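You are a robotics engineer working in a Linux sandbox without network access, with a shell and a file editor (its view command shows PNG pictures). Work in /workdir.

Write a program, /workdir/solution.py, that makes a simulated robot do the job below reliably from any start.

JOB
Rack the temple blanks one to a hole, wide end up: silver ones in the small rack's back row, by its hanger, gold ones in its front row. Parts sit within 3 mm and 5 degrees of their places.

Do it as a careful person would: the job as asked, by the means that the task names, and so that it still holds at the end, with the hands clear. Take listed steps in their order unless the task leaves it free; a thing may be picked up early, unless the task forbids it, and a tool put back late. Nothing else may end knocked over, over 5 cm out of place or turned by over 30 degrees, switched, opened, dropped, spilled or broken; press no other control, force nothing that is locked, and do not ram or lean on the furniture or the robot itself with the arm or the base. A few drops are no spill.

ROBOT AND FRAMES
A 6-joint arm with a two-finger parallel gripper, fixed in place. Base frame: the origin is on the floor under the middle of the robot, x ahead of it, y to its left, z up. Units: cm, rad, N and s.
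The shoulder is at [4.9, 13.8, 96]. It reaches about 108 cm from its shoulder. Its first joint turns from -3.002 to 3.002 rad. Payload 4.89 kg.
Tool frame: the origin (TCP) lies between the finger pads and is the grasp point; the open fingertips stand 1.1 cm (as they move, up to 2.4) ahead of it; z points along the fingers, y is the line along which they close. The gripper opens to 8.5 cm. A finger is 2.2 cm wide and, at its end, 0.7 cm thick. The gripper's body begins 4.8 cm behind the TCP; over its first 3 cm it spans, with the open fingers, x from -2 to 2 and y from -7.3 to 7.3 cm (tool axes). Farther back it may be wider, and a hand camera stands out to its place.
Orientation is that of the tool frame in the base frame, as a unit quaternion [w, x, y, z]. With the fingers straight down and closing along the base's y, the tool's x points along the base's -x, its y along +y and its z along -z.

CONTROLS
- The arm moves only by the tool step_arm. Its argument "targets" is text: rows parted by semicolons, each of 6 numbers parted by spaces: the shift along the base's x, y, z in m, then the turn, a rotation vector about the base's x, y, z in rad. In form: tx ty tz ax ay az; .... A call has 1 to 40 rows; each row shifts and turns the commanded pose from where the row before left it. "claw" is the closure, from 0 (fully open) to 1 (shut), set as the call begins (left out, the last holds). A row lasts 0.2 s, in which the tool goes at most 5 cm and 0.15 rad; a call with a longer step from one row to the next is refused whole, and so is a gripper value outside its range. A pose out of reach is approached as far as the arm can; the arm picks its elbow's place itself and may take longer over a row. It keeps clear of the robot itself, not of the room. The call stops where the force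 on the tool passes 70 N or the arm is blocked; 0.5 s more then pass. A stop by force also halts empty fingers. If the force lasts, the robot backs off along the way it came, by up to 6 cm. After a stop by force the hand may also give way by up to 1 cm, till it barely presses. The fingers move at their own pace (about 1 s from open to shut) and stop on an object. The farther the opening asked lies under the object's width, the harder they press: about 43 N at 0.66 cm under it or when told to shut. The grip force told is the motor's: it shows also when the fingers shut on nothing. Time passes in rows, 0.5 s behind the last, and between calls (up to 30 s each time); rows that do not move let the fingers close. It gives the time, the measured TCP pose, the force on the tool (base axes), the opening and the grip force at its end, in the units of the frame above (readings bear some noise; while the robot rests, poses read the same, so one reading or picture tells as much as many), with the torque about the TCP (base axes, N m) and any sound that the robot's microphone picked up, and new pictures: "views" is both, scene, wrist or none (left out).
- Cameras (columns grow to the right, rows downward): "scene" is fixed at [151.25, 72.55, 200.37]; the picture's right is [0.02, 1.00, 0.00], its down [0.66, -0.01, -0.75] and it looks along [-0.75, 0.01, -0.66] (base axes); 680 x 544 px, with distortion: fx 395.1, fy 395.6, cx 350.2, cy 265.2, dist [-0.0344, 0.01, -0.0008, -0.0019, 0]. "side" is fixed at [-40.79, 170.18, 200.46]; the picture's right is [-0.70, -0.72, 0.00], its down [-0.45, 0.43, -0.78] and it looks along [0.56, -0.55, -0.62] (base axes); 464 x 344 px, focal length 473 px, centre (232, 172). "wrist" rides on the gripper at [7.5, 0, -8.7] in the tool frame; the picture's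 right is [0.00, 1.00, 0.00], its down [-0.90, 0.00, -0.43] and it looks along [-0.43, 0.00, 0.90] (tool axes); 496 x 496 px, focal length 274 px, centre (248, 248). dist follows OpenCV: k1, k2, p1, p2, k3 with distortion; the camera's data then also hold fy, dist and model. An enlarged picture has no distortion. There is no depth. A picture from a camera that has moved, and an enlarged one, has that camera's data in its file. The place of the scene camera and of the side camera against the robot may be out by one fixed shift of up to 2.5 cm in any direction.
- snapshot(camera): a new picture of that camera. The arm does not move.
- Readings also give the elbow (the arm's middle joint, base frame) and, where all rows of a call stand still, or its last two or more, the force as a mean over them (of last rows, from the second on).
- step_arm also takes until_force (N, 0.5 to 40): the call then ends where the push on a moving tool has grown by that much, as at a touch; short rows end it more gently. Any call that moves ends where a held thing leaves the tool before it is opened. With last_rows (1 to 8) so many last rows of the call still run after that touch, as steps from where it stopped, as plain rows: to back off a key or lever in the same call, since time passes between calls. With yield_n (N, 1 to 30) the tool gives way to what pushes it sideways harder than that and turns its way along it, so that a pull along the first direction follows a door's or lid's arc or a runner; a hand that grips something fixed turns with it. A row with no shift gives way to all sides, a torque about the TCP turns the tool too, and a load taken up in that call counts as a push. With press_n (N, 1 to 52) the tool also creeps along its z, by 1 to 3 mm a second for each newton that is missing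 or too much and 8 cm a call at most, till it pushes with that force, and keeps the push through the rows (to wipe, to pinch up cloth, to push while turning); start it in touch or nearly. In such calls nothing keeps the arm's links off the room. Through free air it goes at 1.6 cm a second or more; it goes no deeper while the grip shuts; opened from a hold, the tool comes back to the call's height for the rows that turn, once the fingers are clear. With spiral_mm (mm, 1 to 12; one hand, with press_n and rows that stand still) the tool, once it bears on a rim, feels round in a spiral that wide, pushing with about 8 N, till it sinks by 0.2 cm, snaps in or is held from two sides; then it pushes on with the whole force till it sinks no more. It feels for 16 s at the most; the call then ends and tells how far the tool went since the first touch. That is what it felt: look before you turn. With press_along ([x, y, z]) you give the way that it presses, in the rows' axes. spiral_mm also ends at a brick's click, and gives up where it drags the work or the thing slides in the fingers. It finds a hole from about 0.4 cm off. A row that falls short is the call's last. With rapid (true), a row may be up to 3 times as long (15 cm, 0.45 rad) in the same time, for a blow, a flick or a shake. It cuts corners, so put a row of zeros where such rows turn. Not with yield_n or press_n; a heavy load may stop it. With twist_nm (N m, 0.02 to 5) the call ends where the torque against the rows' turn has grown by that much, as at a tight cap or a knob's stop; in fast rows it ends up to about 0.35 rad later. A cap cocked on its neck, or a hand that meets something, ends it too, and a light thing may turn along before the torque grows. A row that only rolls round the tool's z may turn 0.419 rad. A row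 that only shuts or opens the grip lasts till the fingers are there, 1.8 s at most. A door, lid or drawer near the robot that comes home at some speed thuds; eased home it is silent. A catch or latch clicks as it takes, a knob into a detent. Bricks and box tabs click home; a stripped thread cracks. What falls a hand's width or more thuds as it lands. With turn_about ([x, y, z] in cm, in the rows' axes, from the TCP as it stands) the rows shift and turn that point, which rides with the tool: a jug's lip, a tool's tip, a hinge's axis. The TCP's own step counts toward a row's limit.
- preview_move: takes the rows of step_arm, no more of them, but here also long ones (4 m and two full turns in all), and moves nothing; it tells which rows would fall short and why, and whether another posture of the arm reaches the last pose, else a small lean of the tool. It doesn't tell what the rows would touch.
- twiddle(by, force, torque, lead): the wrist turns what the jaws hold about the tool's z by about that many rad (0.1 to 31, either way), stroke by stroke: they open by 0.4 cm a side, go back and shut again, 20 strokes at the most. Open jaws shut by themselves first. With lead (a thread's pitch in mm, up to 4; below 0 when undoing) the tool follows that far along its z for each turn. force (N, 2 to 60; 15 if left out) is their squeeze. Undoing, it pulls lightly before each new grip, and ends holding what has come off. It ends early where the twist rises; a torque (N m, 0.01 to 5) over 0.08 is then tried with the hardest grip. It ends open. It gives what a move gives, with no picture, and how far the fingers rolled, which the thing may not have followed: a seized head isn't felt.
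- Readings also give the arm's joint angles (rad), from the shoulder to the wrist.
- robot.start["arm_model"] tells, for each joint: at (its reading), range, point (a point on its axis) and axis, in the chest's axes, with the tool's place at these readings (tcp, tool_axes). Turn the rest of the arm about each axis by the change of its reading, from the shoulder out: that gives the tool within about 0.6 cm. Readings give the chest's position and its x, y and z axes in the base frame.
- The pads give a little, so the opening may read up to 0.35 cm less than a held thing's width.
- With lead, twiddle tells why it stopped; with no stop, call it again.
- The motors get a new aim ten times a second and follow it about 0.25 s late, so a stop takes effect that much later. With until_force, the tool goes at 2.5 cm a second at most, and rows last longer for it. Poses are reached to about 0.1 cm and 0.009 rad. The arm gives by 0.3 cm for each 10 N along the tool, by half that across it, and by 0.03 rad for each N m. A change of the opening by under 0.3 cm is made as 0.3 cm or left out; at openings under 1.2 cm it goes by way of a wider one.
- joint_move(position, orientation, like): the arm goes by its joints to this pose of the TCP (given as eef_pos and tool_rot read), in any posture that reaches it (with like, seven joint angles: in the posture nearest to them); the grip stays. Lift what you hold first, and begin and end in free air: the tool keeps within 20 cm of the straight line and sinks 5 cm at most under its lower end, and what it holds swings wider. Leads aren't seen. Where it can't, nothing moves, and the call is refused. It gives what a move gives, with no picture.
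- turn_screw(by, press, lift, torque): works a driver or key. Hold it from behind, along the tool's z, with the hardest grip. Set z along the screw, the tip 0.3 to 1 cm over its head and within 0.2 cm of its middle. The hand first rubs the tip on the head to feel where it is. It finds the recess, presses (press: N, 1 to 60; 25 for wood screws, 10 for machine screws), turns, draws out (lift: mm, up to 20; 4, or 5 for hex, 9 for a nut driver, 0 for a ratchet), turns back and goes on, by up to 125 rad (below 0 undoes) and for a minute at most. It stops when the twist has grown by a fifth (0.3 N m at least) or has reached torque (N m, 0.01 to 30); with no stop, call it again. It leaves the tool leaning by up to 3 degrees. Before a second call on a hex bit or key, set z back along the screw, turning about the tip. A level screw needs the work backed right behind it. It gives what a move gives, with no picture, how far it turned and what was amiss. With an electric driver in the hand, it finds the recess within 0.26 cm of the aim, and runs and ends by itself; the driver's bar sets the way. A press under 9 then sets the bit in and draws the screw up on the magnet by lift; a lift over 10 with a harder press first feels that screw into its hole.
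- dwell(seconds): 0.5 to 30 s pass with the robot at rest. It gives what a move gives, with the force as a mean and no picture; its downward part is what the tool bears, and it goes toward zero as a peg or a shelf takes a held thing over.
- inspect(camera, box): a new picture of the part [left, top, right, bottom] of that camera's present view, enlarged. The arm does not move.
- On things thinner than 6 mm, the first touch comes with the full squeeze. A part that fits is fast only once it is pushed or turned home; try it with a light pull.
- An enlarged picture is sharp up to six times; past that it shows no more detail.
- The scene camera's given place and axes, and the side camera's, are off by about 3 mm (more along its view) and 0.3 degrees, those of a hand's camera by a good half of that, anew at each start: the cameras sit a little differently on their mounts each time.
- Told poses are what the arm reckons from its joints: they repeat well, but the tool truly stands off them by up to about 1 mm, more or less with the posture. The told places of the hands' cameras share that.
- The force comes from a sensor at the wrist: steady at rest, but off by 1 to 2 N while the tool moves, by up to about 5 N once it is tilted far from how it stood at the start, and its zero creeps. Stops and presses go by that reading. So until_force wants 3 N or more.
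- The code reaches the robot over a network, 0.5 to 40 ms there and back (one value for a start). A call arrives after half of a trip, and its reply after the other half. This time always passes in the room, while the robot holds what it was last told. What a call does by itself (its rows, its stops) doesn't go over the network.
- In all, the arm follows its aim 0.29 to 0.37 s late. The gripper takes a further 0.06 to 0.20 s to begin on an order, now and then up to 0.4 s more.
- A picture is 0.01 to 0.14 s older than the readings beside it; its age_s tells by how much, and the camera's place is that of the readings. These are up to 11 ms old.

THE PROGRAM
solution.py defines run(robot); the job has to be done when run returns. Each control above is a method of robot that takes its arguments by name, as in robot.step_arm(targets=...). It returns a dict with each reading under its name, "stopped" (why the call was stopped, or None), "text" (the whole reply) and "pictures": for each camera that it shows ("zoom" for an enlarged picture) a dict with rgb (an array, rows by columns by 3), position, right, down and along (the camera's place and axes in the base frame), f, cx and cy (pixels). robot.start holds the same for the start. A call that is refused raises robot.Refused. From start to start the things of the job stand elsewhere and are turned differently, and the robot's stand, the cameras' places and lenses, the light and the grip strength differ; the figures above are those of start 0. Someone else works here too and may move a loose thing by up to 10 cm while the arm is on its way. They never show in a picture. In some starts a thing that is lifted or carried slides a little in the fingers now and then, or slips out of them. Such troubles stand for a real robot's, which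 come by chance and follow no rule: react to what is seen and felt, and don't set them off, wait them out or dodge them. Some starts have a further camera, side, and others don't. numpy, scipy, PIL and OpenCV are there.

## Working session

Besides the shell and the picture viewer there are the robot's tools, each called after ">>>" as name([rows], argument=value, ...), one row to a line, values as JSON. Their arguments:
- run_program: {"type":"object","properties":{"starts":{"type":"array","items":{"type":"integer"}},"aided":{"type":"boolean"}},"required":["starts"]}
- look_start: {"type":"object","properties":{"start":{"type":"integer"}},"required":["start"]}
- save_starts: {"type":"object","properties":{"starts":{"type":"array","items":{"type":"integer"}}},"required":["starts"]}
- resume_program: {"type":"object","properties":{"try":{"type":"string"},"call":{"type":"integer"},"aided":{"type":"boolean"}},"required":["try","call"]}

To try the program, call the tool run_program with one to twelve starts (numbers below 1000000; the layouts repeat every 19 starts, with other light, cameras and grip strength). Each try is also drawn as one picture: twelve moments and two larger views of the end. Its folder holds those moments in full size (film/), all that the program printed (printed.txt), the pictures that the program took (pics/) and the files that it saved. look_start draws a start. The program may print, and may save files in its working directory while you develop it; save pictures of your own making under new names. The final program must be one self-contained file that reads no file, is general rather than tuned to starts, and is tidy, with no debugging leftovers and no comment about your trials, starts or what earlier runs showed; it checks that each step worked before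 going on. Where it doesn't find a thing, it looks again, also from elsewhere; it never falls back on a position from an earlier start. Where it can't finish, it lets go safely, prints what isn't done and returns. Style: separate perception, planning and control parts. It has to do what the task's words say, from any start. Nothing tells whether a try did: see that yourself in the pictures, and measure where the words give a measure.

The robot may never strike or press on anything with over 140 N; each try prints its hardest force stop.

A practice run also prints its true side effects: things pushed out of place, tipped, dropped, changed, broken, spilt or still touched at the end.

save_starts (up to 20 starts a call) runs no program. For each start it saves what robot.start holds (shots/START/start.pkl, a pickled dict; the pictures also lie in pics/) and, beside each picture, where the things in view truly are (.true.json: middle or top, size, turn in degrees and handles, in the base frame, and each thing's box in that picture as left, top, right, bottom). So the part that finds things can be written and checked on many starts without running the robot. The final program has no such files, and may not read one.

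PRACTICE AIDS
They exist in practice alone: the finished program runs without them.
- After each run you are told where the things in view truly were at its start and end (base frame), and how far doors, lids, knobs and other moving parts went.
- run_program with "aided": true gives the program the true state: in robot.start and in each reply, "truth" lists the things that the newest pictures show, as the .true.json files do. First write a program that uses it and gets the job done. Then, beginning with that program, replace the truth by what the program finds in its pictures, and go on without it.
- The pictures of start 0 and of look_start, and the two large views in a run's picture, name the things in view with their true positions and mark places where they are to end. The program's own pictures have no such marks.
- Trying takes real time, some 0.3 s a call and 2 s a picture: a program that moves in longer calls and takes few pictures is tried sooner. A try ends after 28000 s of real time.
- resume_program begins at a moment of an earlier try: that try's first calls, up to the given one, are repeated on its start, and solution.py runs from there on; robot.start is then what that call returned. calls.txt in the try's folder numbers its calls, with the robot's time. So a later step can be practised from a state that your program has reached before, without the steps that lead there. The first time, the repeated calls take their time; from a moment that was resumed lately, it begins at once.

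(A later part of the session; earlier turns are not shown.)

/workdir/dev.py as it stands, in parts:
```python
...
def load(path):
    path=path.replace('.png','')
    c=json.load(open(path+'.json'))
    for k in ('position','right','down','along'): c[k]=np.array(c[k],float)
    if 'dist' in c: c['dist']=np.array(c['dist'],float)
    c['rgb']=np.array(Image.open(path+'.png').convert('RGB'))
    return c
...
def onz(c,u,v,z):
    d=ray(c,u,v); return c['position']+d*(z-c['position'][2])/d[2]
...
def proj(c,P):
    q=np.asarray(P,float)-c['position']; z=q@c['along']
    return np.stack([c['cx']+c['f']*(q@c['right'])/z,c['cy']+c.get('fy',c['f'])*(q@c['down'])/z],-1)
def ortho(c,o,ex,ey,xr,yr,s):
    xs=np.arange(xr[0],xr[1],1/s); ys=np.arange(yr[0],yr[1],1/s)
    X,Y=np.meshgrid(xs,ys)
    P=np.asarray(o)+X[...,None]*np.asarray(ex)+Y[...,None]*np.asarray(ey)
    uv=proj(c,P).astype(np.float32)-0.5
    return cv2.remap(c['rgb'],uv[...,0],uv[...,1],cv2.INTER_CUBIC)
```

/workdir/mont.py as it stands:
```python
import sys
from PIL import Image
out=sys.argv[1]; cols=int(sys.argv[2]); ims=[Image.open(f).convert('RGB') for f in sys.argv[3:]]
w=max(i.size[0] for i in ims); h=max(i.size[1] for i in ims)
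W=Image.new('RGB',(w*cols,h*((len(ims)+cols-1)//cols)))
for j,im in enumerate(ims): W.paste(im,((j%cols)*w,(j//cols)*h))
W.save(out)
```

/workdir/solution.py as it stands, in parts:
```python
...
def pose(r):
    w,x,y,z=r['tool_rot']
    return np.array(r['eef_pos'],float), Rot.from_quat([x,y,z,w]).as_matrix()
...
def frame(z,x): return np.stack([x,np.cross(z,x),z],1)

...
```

View /workdir/tmp/a.png

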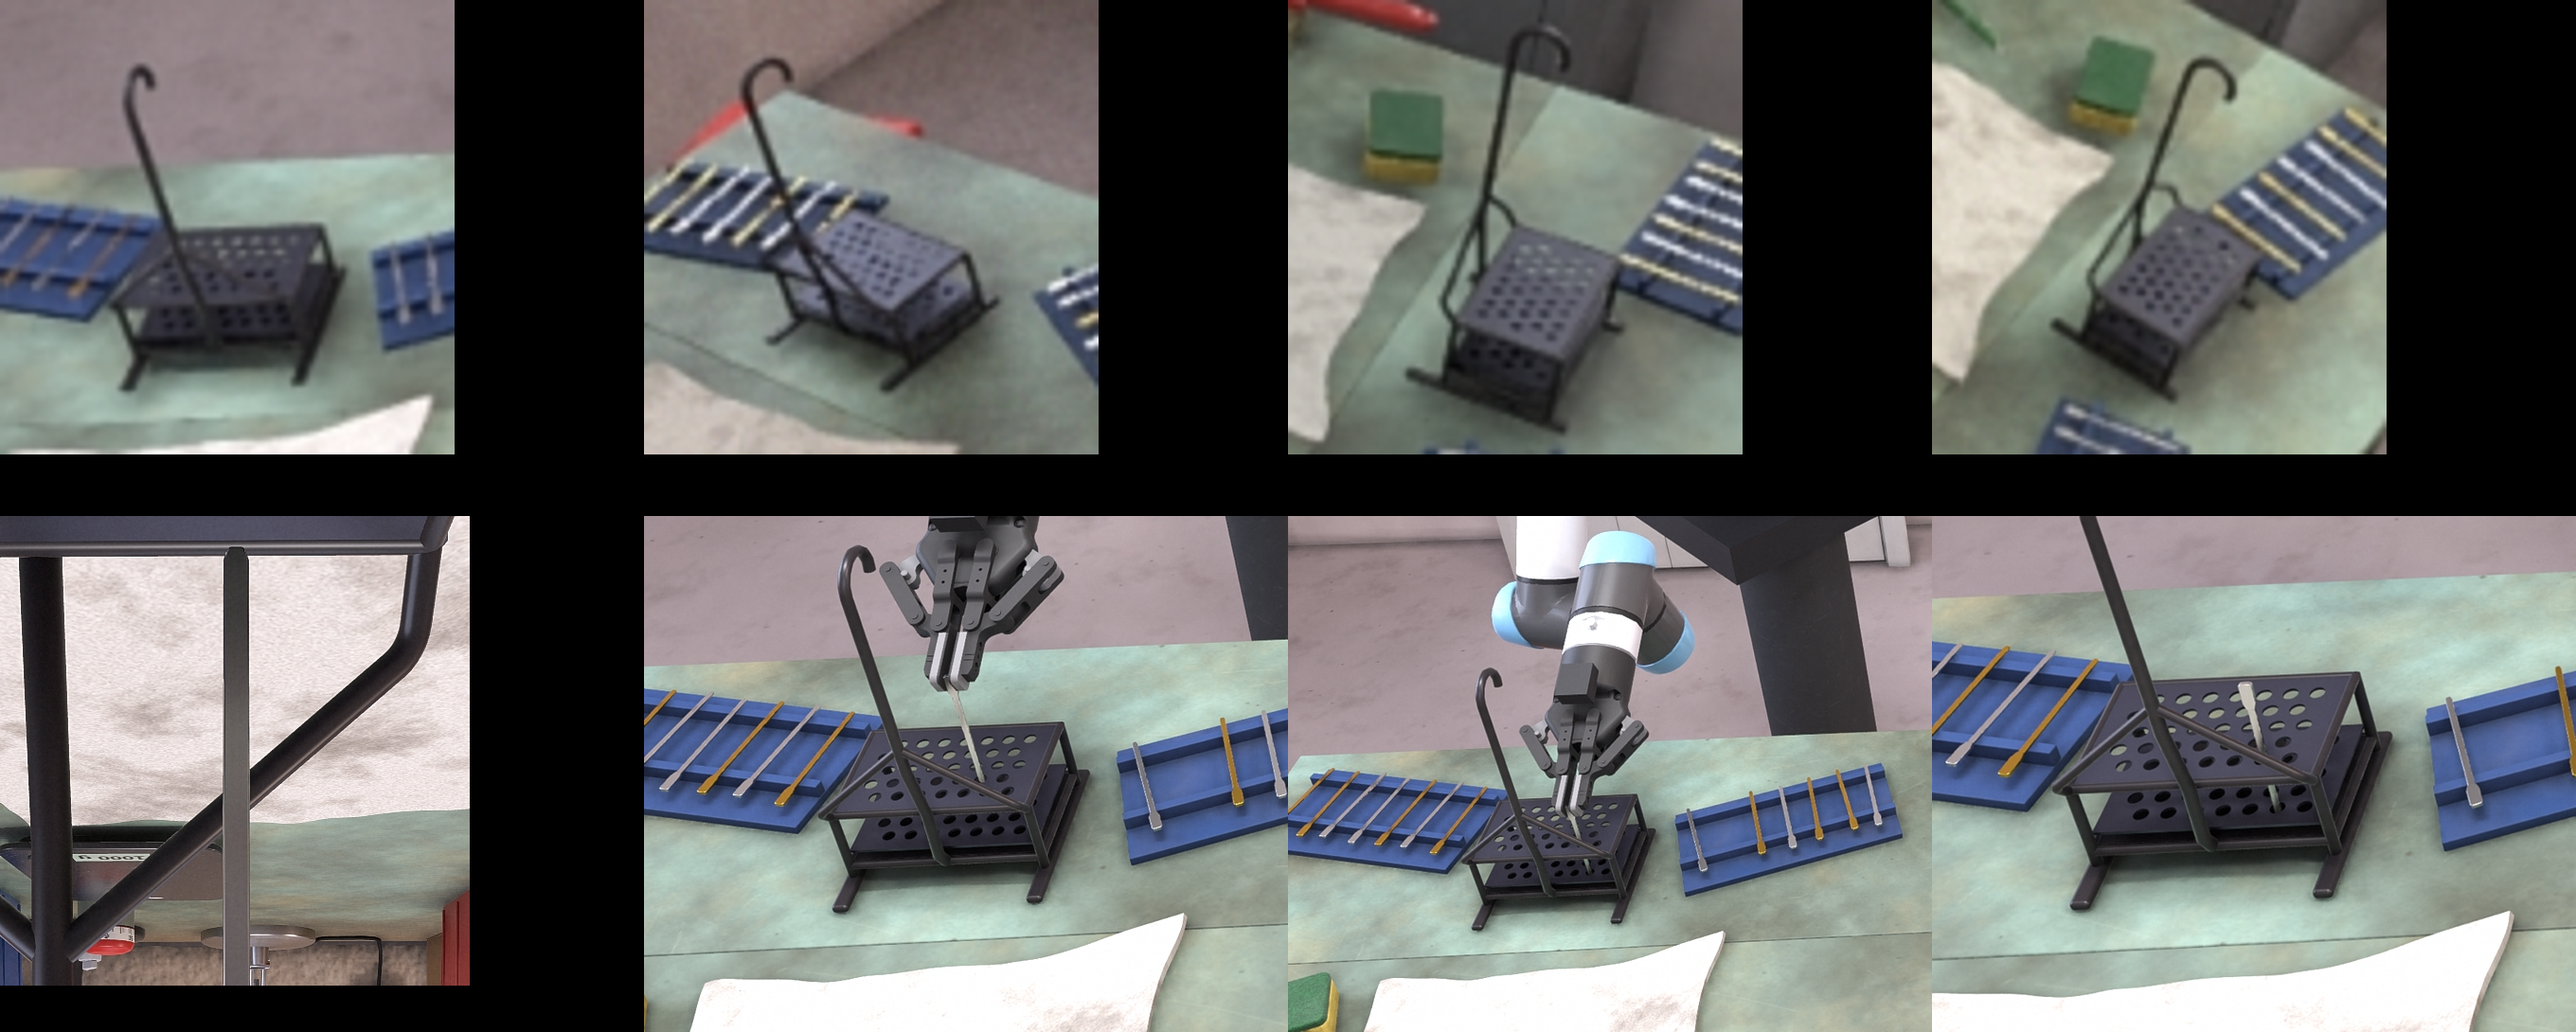

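```bash
cd /workdir; python - <<'E'
from dev import *
from scipy.spatial.transform import Rotation as Rot
for i,s in enumerate((0,1,2,7,9,13,15,17)):
    st=pickle.load(open(f'shots/{s}/start.pkl','rb')); c=st['pictures']['wrist']
    w,x,y,z=st['tool_rot']; R=Rot.from_quat([x,y,z,w]).as_matrix(); p=np.array(st['eef_pos'])
    print(s,R.T@(c['position']-p),R.T@c['along'],st['width'])
    im=np.clip(255*(c['rgb']/255.)**0.6,0,255).astype(np.uint8)
    im=cv2.resize(im[265:405,40:180],None,fx=3.5,fy=3.5,interpolation=cv2.INTER_CUBIC)
    h=st['width']/2
    Q=np.array([[1.1,-h,1.1],[1.1,-h,-2.65],[1.1,-h-.7,-2.65],[1.1,-h-.7,1.1],[1.1,-h,1.1],[-1.1,-h,1.1],[-1.1,-h,-2.65],[1.1,-h,-2.65]])
    uv=(proj(c,p+Q@R.T)-[40,265])*3.5-.5
    cv2.polylines(im,[np.round(uv*8).astype(np.int32)],False,(255,0,0),1,cv2.LINE_AA,3)
    Image.fromarray(im).save(f'tmp/p{i}.png')
E
python mont.py tmp/a.png 4 tmp/p[0-7].png
```

```text
0 [ 7.51 -0.06 -8.82] [-4.298e-01  3.000e-04  9.029e-01] 8.53
1 [ 7.56  0.04 -8.84] [-4.295e-01  2.000e-04  9.031e-01] 8.52
2 [ 7.54757205 -0.07276238 -8.83480967] [-4.31306474e-01  7.66146802e-04  9.02240327e-01] 8.51
7 [ 7.4577851   0.05       -8.88510221] [-0.42920714 -0.0012      0.90314339] 8.53
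9 [ 7.48 -0.05 -8.83] [-0.4299 -0.0012  0.9029] 8.51
13 [ 7.58  0.03 -8.82] [-4.315e-01  6.000e-04  9.021e-01] 8.52
15 [ 7.45227016  0.03492227 -8.84492227] [-4.29595478e-01 -6.09954780e-05  9.03060995e-01] 8.51
17 [ 7.58  0.01 -8.87] [-4.300e-01  4.000e-04  9.028e-01] 8.53
```

View /workdir/tmp/a.png

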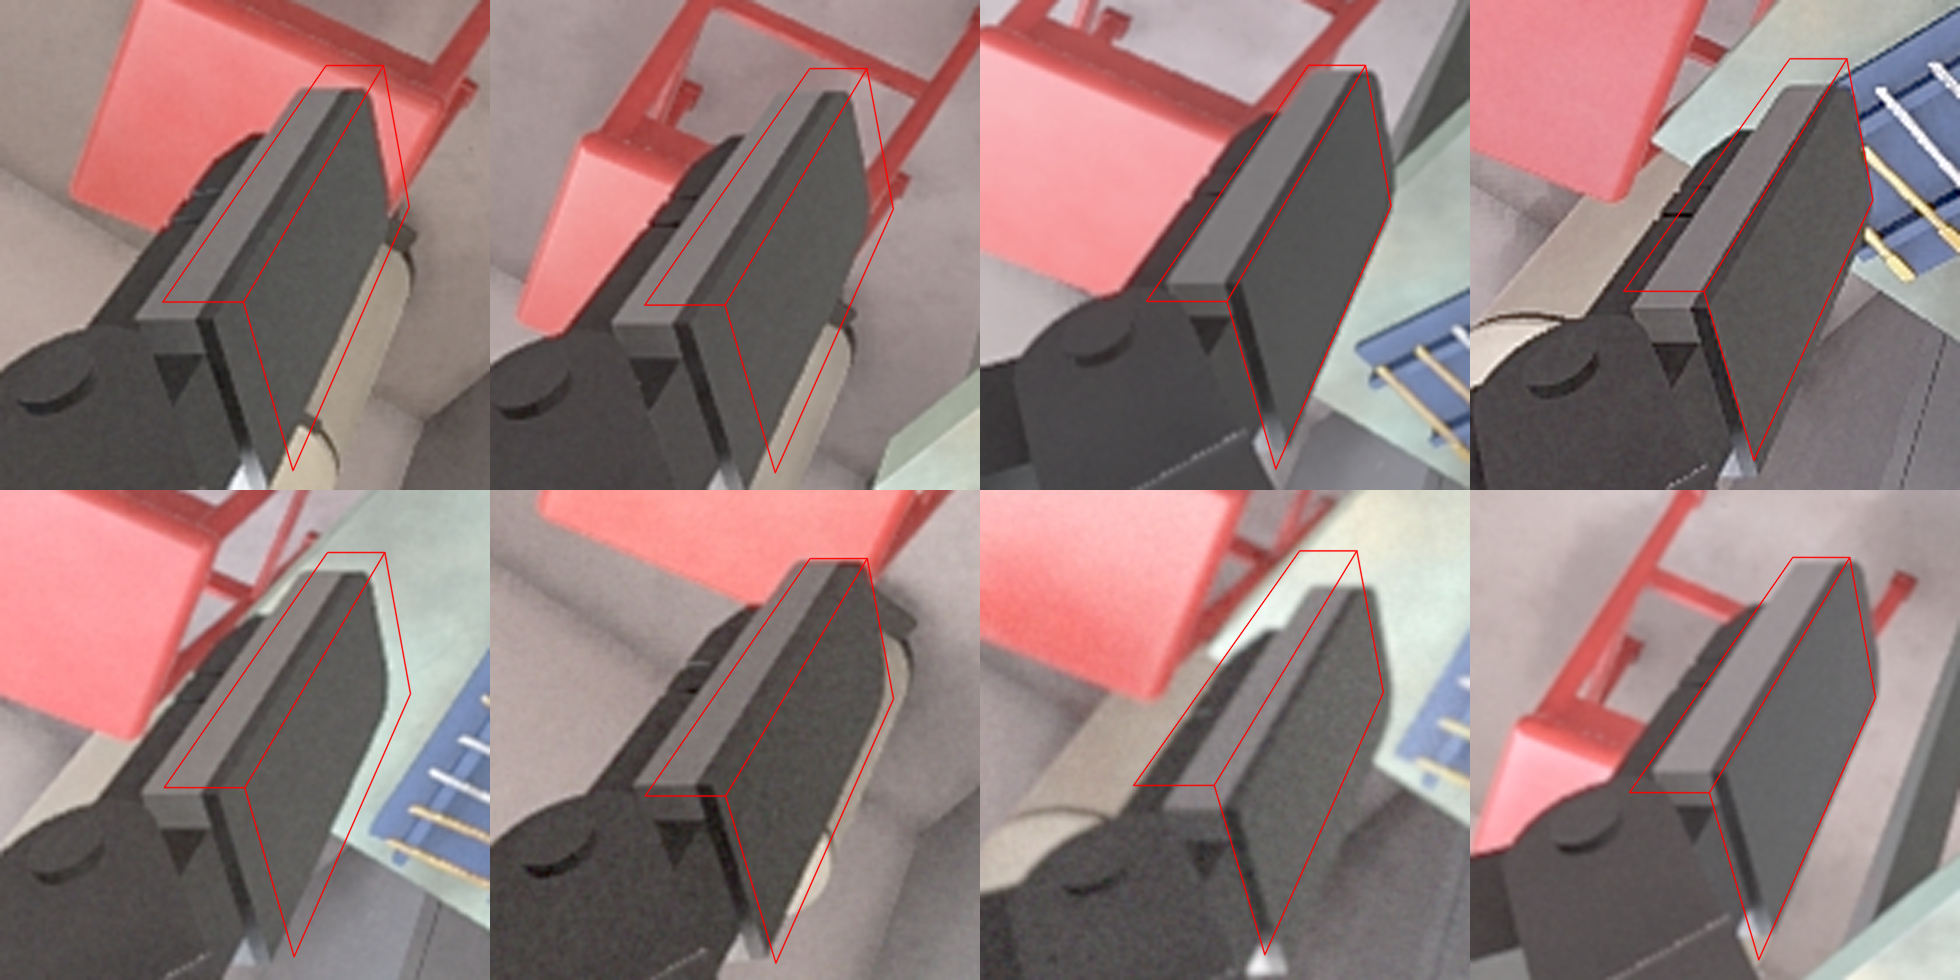

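```bash
mkdir -p /workdir/src; cd /workdir/src; cat > a_head.py <<'E'
"""Rack the temple blanks, wide end up: silver in the back row, gold in the front row.

Lengths are in cm and angles in rad. The parts: geometry, perception, planning, control, the job.
"""
import itertools
from dataclasses import dataclass, replace

import cv2
import numpy as np
from scipy.ndimage import gaussian_filter1d, maximum_filter
from scipy.optimize import least_squares
from scipy.spatial.transform import Rotation

# ======================================================================================
# Geometry: the sizes of the things, and poses
# ======================================================================================

UP = np.array([0.0, 0.0, 1.0])
BENCH_GUESS = 76.0              # only to aim the first look; the height is then measured

# The hand, in the tool frame.
FULL_OPENING = 8.5
TIPS_OPEN, TIPS_SHUT = 1.1, 2.39
PAD_HALF_WIDTH = 1.1
CAMERA_PLACE = np.array([7.5, 0.0, -8.8])
CAMERA_AXES = np.array([[0.0, 1.0, 0.0], [-0.903, 0.0, -0.43], [-0.43, 0.0, 0.903]]).T

# A blank, along its axis from its middle towards the wide end.
HALF_LENGTH, NECK = 5.2, 3.3
SHAFT_WIDTH, HEAD_WIDTH, THICKNESS = 0.45, 0.8, 0.3

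# A board; the height of its ribs is over the bench.
BOARD_HALF = np.array([11.5, 6.2])
RIB_HEIGHT = 1.95
BETWEEN_RIBS = -0.65            # where a blank on a board is free between the two ribs

# The rack: x along the rows, y towards the hanger, origin amid the holes of the top plate.
PLATE_HEIGHT, HOLE_DEPTH, HOLE_RADIUS = 7.25, 5.25, 0.47
HOLES = np.array([[[1.6 * (k - 3) + (0.4 if row % 2 else -0.4), 1.386 * (row - 2), 0.0]
                   for k in range(7)] for row in range(5)])
ROW_OF = {"silver": 4, "gold": 0}
HANGER = np.array([[0, 5.25, -5], [0, 5.25, 21], [0, 4.6, 22.4], [0, 3.05, 22.9],
                   [0, 1.5, 22.4], [0, 0.85, 20.3]])
BRACES = np.array([[-7, 4.2, 0], [-6.8, 5.25, 1.5], [0, 5.25, 7.1], [6.8, 5.25, 1.5], [7, 4.2, 0]])


def unit(v):
    return v / np.linalg.norm(v, axis=-1, keepdims=True)


def level(v):
    return unit(v * np.array([1.0, 1.0, 0.0]))


def heading(angle):
    return np.array([np.cos(angle), np.sin(angle), 0.0])


def azimuth(v):
    return np.arctan2(v[1], v[0])


def turn(vector):
    return Rotation.from_rotvec(vector).as_matrix()


def turn_between(start, end):
    return Rotation.from_matrix(end @ start.T).as_rotvec()


def axes_from(x, z):
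    return np.stack([x, np.cross(z, x), z], axis=1)


@dataclass(frozen=True, eq=False)
class Pose:
    p: np.ndarray
    R: np.ndarray

    def __matmul__(self, other):
        return Pose(self.p + self.R @ other.p, self.R @ other.R)

    def inverse(self):
        return Pose(-self.R.T @ self.p, self.R.T)

    def outer(self, points):
        return np.asarray(points, float) @ self.R.T + self.p

    def inner(self, points):
        return (np.asarray(points, float) - self.p) @ self.R

    def moved(self, shift):
        return Pose(self.p + shift, self.R)


def flat_pose(p, yaw, pitch=0.0):
    return Pose(np.array(p, float), turn(UP * yaw) @ turn([0.0, -pitch, 0.0]))


@dataclass(frozen=True, eq=False)
class Blank:
    """Its pose has x towards the wide end and z through the flat of it."""
    pose: Pose
    colour: str

    def at(self, s):
        return self.pose.outer([s, 0.0, 0.0])


E
cat > b_see.py <<'E'
# ======================================================================================
# Perception
# ======================================================================================

class View:
    """A picture with its camera; `offset` corrects the camera's place, in its own axes."""

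    def __init__(self, picture, offset=(0.0, 0.0, 0.0)):
        self.rgb = np.asarray(picture["rgb"], np.float32)
        axes = np.stack([np.asarray(picture[k], float) for k in ("right", "down", "along")], 1)
        self.camera = Pose(np.asarray(picture["position"], float) + axes @ offset, axes)
        self.focal = np.array([picture["f"], picture.get("fy", picture["f"])])
        self.centre = np.array([picture["cx"], picture["cy"]])
        self.dist = picture.get("dist")
        self.size = np.array(self.rgb.shape[1::-1])

    def slopes(self, points):
        q = self.camera.inner(points)
        return q[..., :2] / np.maximum(q[..., 2:], 1e-3)

    def project(self, points):
        xy = self.slopes(points)
        if self.dist is not None:
            r2 = np.minimum((xy ** 2).sum(-1, keepdims=True), 2.0)
            xy = xy * (1 + self.dist[0] * r2 + self.dist[1] * r2 ** 2)
        return xy * self.focal + self.centre

    def shows(self, points):
        uv = self.project(points)
        return ((uv > 2) & (uv < self.size - 2)).all(-1)

    def pixels(self, uv):
        uv = np.clip(uv - 0.5, -10, 10000).astype(np.float32)
        return cv2.remap(self.rgb, uv[..., 0], uv[..., 1], cv2.INTER_CUBIC,
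                         borderMode=cv2.BORDER_REPLICATE).clip(0, 255)

    def colours(self, points):
        return self.pixels(self.project(points))

    def at_height(self, point, z):
        """The point of the same line of sight that has the height z."""
        sight = point - self.camera.p
        return self.camera.p + sight * (z - self.camera.p[2]) / sight[2]


def plane_grid(pose, half_x, half_y, per_cm):
    xs, ys = (np.arange(-round(h * per_cm), round(h * per_cm) + 1) / per_cm for h in (half_x, half_y))
    x, y = np.meshgrid(xs, ys)
    return pose.outer(np.dstack([x, y, np.zeros_like(x)]))


def tones(rgb):
    """Brightness (with little weight), yellowness and greenness, all as ratios."""
    r, g, b = np.moveaxis(np.log(rgb + 12.0), -1, 0)
    return np.stack([0.15 * (r + g + b), 0.8 * (r - b), 1.6 * g - 0.8 * (r + b)], -1)


def is_blue(rgb):
    r, g, b = np.moveaxis(rgb + 8.0, -1, 0)
    return (b > 1.35 * r) & (b > 1.2 * g)


def edge_profiles(view, points, outward, reach, step=0.02):
    """Edge strength across an outline, at shifts of up to `reach` from each of its points."""
    shifts = np.arange(-reach - 3 * step, reach + 3.5 * step, step)
    across = view.colours(points[:, None] + shifts[:, None] * outward[:, None]) / 255.0
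    slope = gaussian_filter1d(across, 1.5, axis=1, order=1)[:, 3:-3]
    return shifts[3:-3], np.linalg.norm(slope, axis=-1)


def nearest_edges(view, points, outward, reach):
    """The shift of each outline point to its edge, and a weight for it."""
    shifts, strength = edge_profiles(view, points, outward, reach)
    best = strength[:, 1:-1].argmax(1) + 1
    before, peak, after = (strength[np.arange(len(best)), best + k] for k in (-1, 0, 1))
    is_peak = (peak >= before) & (peak >= after) & view.shows(points)
    fraction = np.clip(0.5 * (after - before) / (2 * peak - before - after + 1e-9), -1, 1)
    weight = is_peak * np.minimum(peak / (0.5 * np.median(peak) + 1e-6), 1.0)
    return shifts[best] + fraction * (shifts[1] - shifts[0]), weight


def fit_outline(views, outline, start, spread, reaches):
    """Fit the parameters of `outline` (giving points and outward directions) to the views.

    Gives the parameters and, for each view and point, whether an edge lies on the outline there.
    """
    start, x = np.array(start, float), np.array(start, float)
    for reach in reaches:
        points, outward = outline(x)
        matches = []
        for view in views:
            shift, weight = nearest_edges(view, points, outward, reach)
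            matches.append((view, points + shift[:, None] * outward, weight))
        along = np.cross(outward, unit(points - views[0].camera.p))

        def errors(params):
            moved = outline(params)[0]
            parts = [(params - start) / spread]
            for view, edge, weight in matches:
                normal = unit(np.cross(along, edge - view.camera.p))
                parts.append(weight * ((moved - edge) * normal).sum(1) / 0.03)
            return np.concatenate(parts)

        result = least_squares(errors, x, loss="soft_l1", x_scale=spread, max_nfev=15)
        x = result.x
    close = np.abs(result.fun[len(x):]).reshape(len(views), -1) < 2.0
    return x, close & (np.array([weight for _, _, weight in matches]) > 0.3)


def camera_offset(view, tool, width):
    """How far the hand's camera sits from its told place, by the edges of the open pads."""
    points, outward = [], []
    for side in (-1, 1):
        y = side * width / 2
        for t in np.linspace(0, 1, 12):
            points += [[-PAD_HALF_WIDTH, y, 0.5 - 2.2 * t], [1.2 * t - 0.6, y, TIPS_OPEN],
                       [PAD_HALF_WIDTH, y + side * 0.13, 0.4 - 2.8 * t]]
            outward += [[-1, 0, 0], [0, 0, 1], [0, -side, 0]]
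    points, outward = tool.outer(points), np.array(outward) @ tool.R.T
    trials = np.array(list(itertools.product(np.arange(-0.6, 0.61, 0.06), repeat=3)))
    seen = points - (trials @ view.camera.R.T)[:, None]
    lit, dark = (np.log(view.colours(seen + k * outward) + 12.0).mean(-1) for k in (0.07, -0.07))
    contrast = (lit - dark).reshape(len(trials), -1, 3)
    score = np.minimum(np.abs(contrast[..., :2]), 0.4).sum((1, 2)) - np.maximum(contrast[..., 2], -0.4).sum(1)
    offset, on_edge = fit_outline([view], lambda x: (points - view.camera.R @ x, outward),
                                  trials[score.argmax()], np.full(3, 0.3), (0.14, 0.1))
    return offset if on_edge.mean() > 0.7 else None


E
cd ..; cat > t_cal.py <<'E'
import sys,glob,pickle,json,time
exec(open('src/a_head.py').read()+open('src/b_see.py').read())
from dev import load
np.set_printoptions(precision=3,suppress=True,linewidth=200)
def tool_of(c):
    C=np.stack([c['right'],c['down'],c['along']],1); R=C@np.array([[0,1,0],[-0.9029,0,-0.4298],[-0.4298,0,0.9029]])
    return Pose(c['position']-R@[7.5,0,-8.85],R)
O=[]
for s in range(19):
    out=[]
    for p in [f'shots/{s}/pics/000_wrist']+sorted(glob.glob(f'runs/006_start{s}/pics/*wrist.png'))[1:]+(sorted(glob.glob(f'runs/004_start{s}/pics/*wrist.png'))[1:2]):
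        c=load(p); t=time.time(); out.append(camera_offset(View(c),tool_of(c),8.52))
    print(s,*out,round(time.time()-t,2)); 
    if out[0] is not None: O.append(out[0])
print(np.mean(O,0),np.std(O,0))
E
python t_cal.py
```

```text
0 [-0.002 -0.01   0.452] 0.21
1 [ 0.128 -0.068  0.416] [ 0.128 -0.067  0.413] [ 0.128 -0.065  0.409] [ 0.127 -0.065  0.418] 0.15
2 [-0.166  0.118 -0.054] [-0.165  0.109 -0.096] [-0.165  0.109 -0.101] [-0.164  0.107 -0.093] 0.14
3 [ 0.014 -0.184  0.15 ] 0.14
4 [ 0.018 -0.233  0.49 ] 0.15
5 [-0.113  0.057  0.313] 0.14
6 [-0.036 -0.119  0.15 ] 0.13
7 [-0.04  -0.024  0.083] [-0.033 -0.053  0.133] 0.14
8 [-0.072  0.106  0.282] 0.13
9 [0.097 0.018 0.21 ] [0.099 0.017 0.212] [0.101 0.027 0.198] [0.097 0.015 0.234] 0.14
10 [0.057 0.134 0.287] 0.13
11 [ 0.064 -0.147  0.246] 0.14
12 [ 0.073 -0.09  -0.192] 0.13
13 [-0.06   0.201  0.389] [-0.063  0.186  0.399] [-0.058  0.163  0.437] [-0.063  0.175  0.422] 0.13
14 None 0.14
15 None [-0.142 -0.204 -0.006] [-0.141 -0.201 -0.008] [-0.145 -0.201 -0.005] 0.13
16 [ 0.001  0.025 -0.07 ] 0.13
17 [-0.046  0.076 -0.18 ] [-0.049  0.088 -0.202] [-0.043  0.096 -0.205] [-0.052  0.092 -0.22 ] 0.15
18 [-0.089 -0.058 -0.299] 0.16
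[-0.01  -0.012  0.157] [0.076 0.117 0.234]
```

```bash
cd /workdir; python - <<'E'
from dev import *
import glob
c=load('runs/004_start7/pics/014_zoom'); print(c['f'],c['position'],c['rgb'].shape)
c2=load('runs/004_start7/pics/013_wrist')
rows=[]
for cc,(u0,v0,u1,v1) in ((c2,(321,70,325,298)),(c2,(249,77,249,305))):
    a=onz(cc,u0,v0,78.1);b=onz(cc,u1,v1,78.1); print(np.linalg.norm(a-b)); d=(b-a)/np.linalg.norm(b-a)
    rows.append(ortho(cc,(a+b)/2,d,np.cross(d,[0,0,1]),(-6,6),(-1,1),130))
rows.append(ortho(c,(a+b)/2,d,np.cross(d,[0,0,1]),(-6,6),(-1,1),130))
im=np.vstack(rows).copy()
for k in range(13): im[:12,min(k*130,im.shape[1]-1)]=[255,0,0]; im[255:275,min(k*130,im.shape[1]-1)]=[255,0,0]; im[515:535,min(k*130,im.shape[1]-1)]=[255,0,0]
Image.fromarray(im).save('tmp/a.png')
E
```

```text
2182.0 [ 97.89 177.37 195.15] (545, 680, 3)
10.696849959392106
10.685622025671583
```

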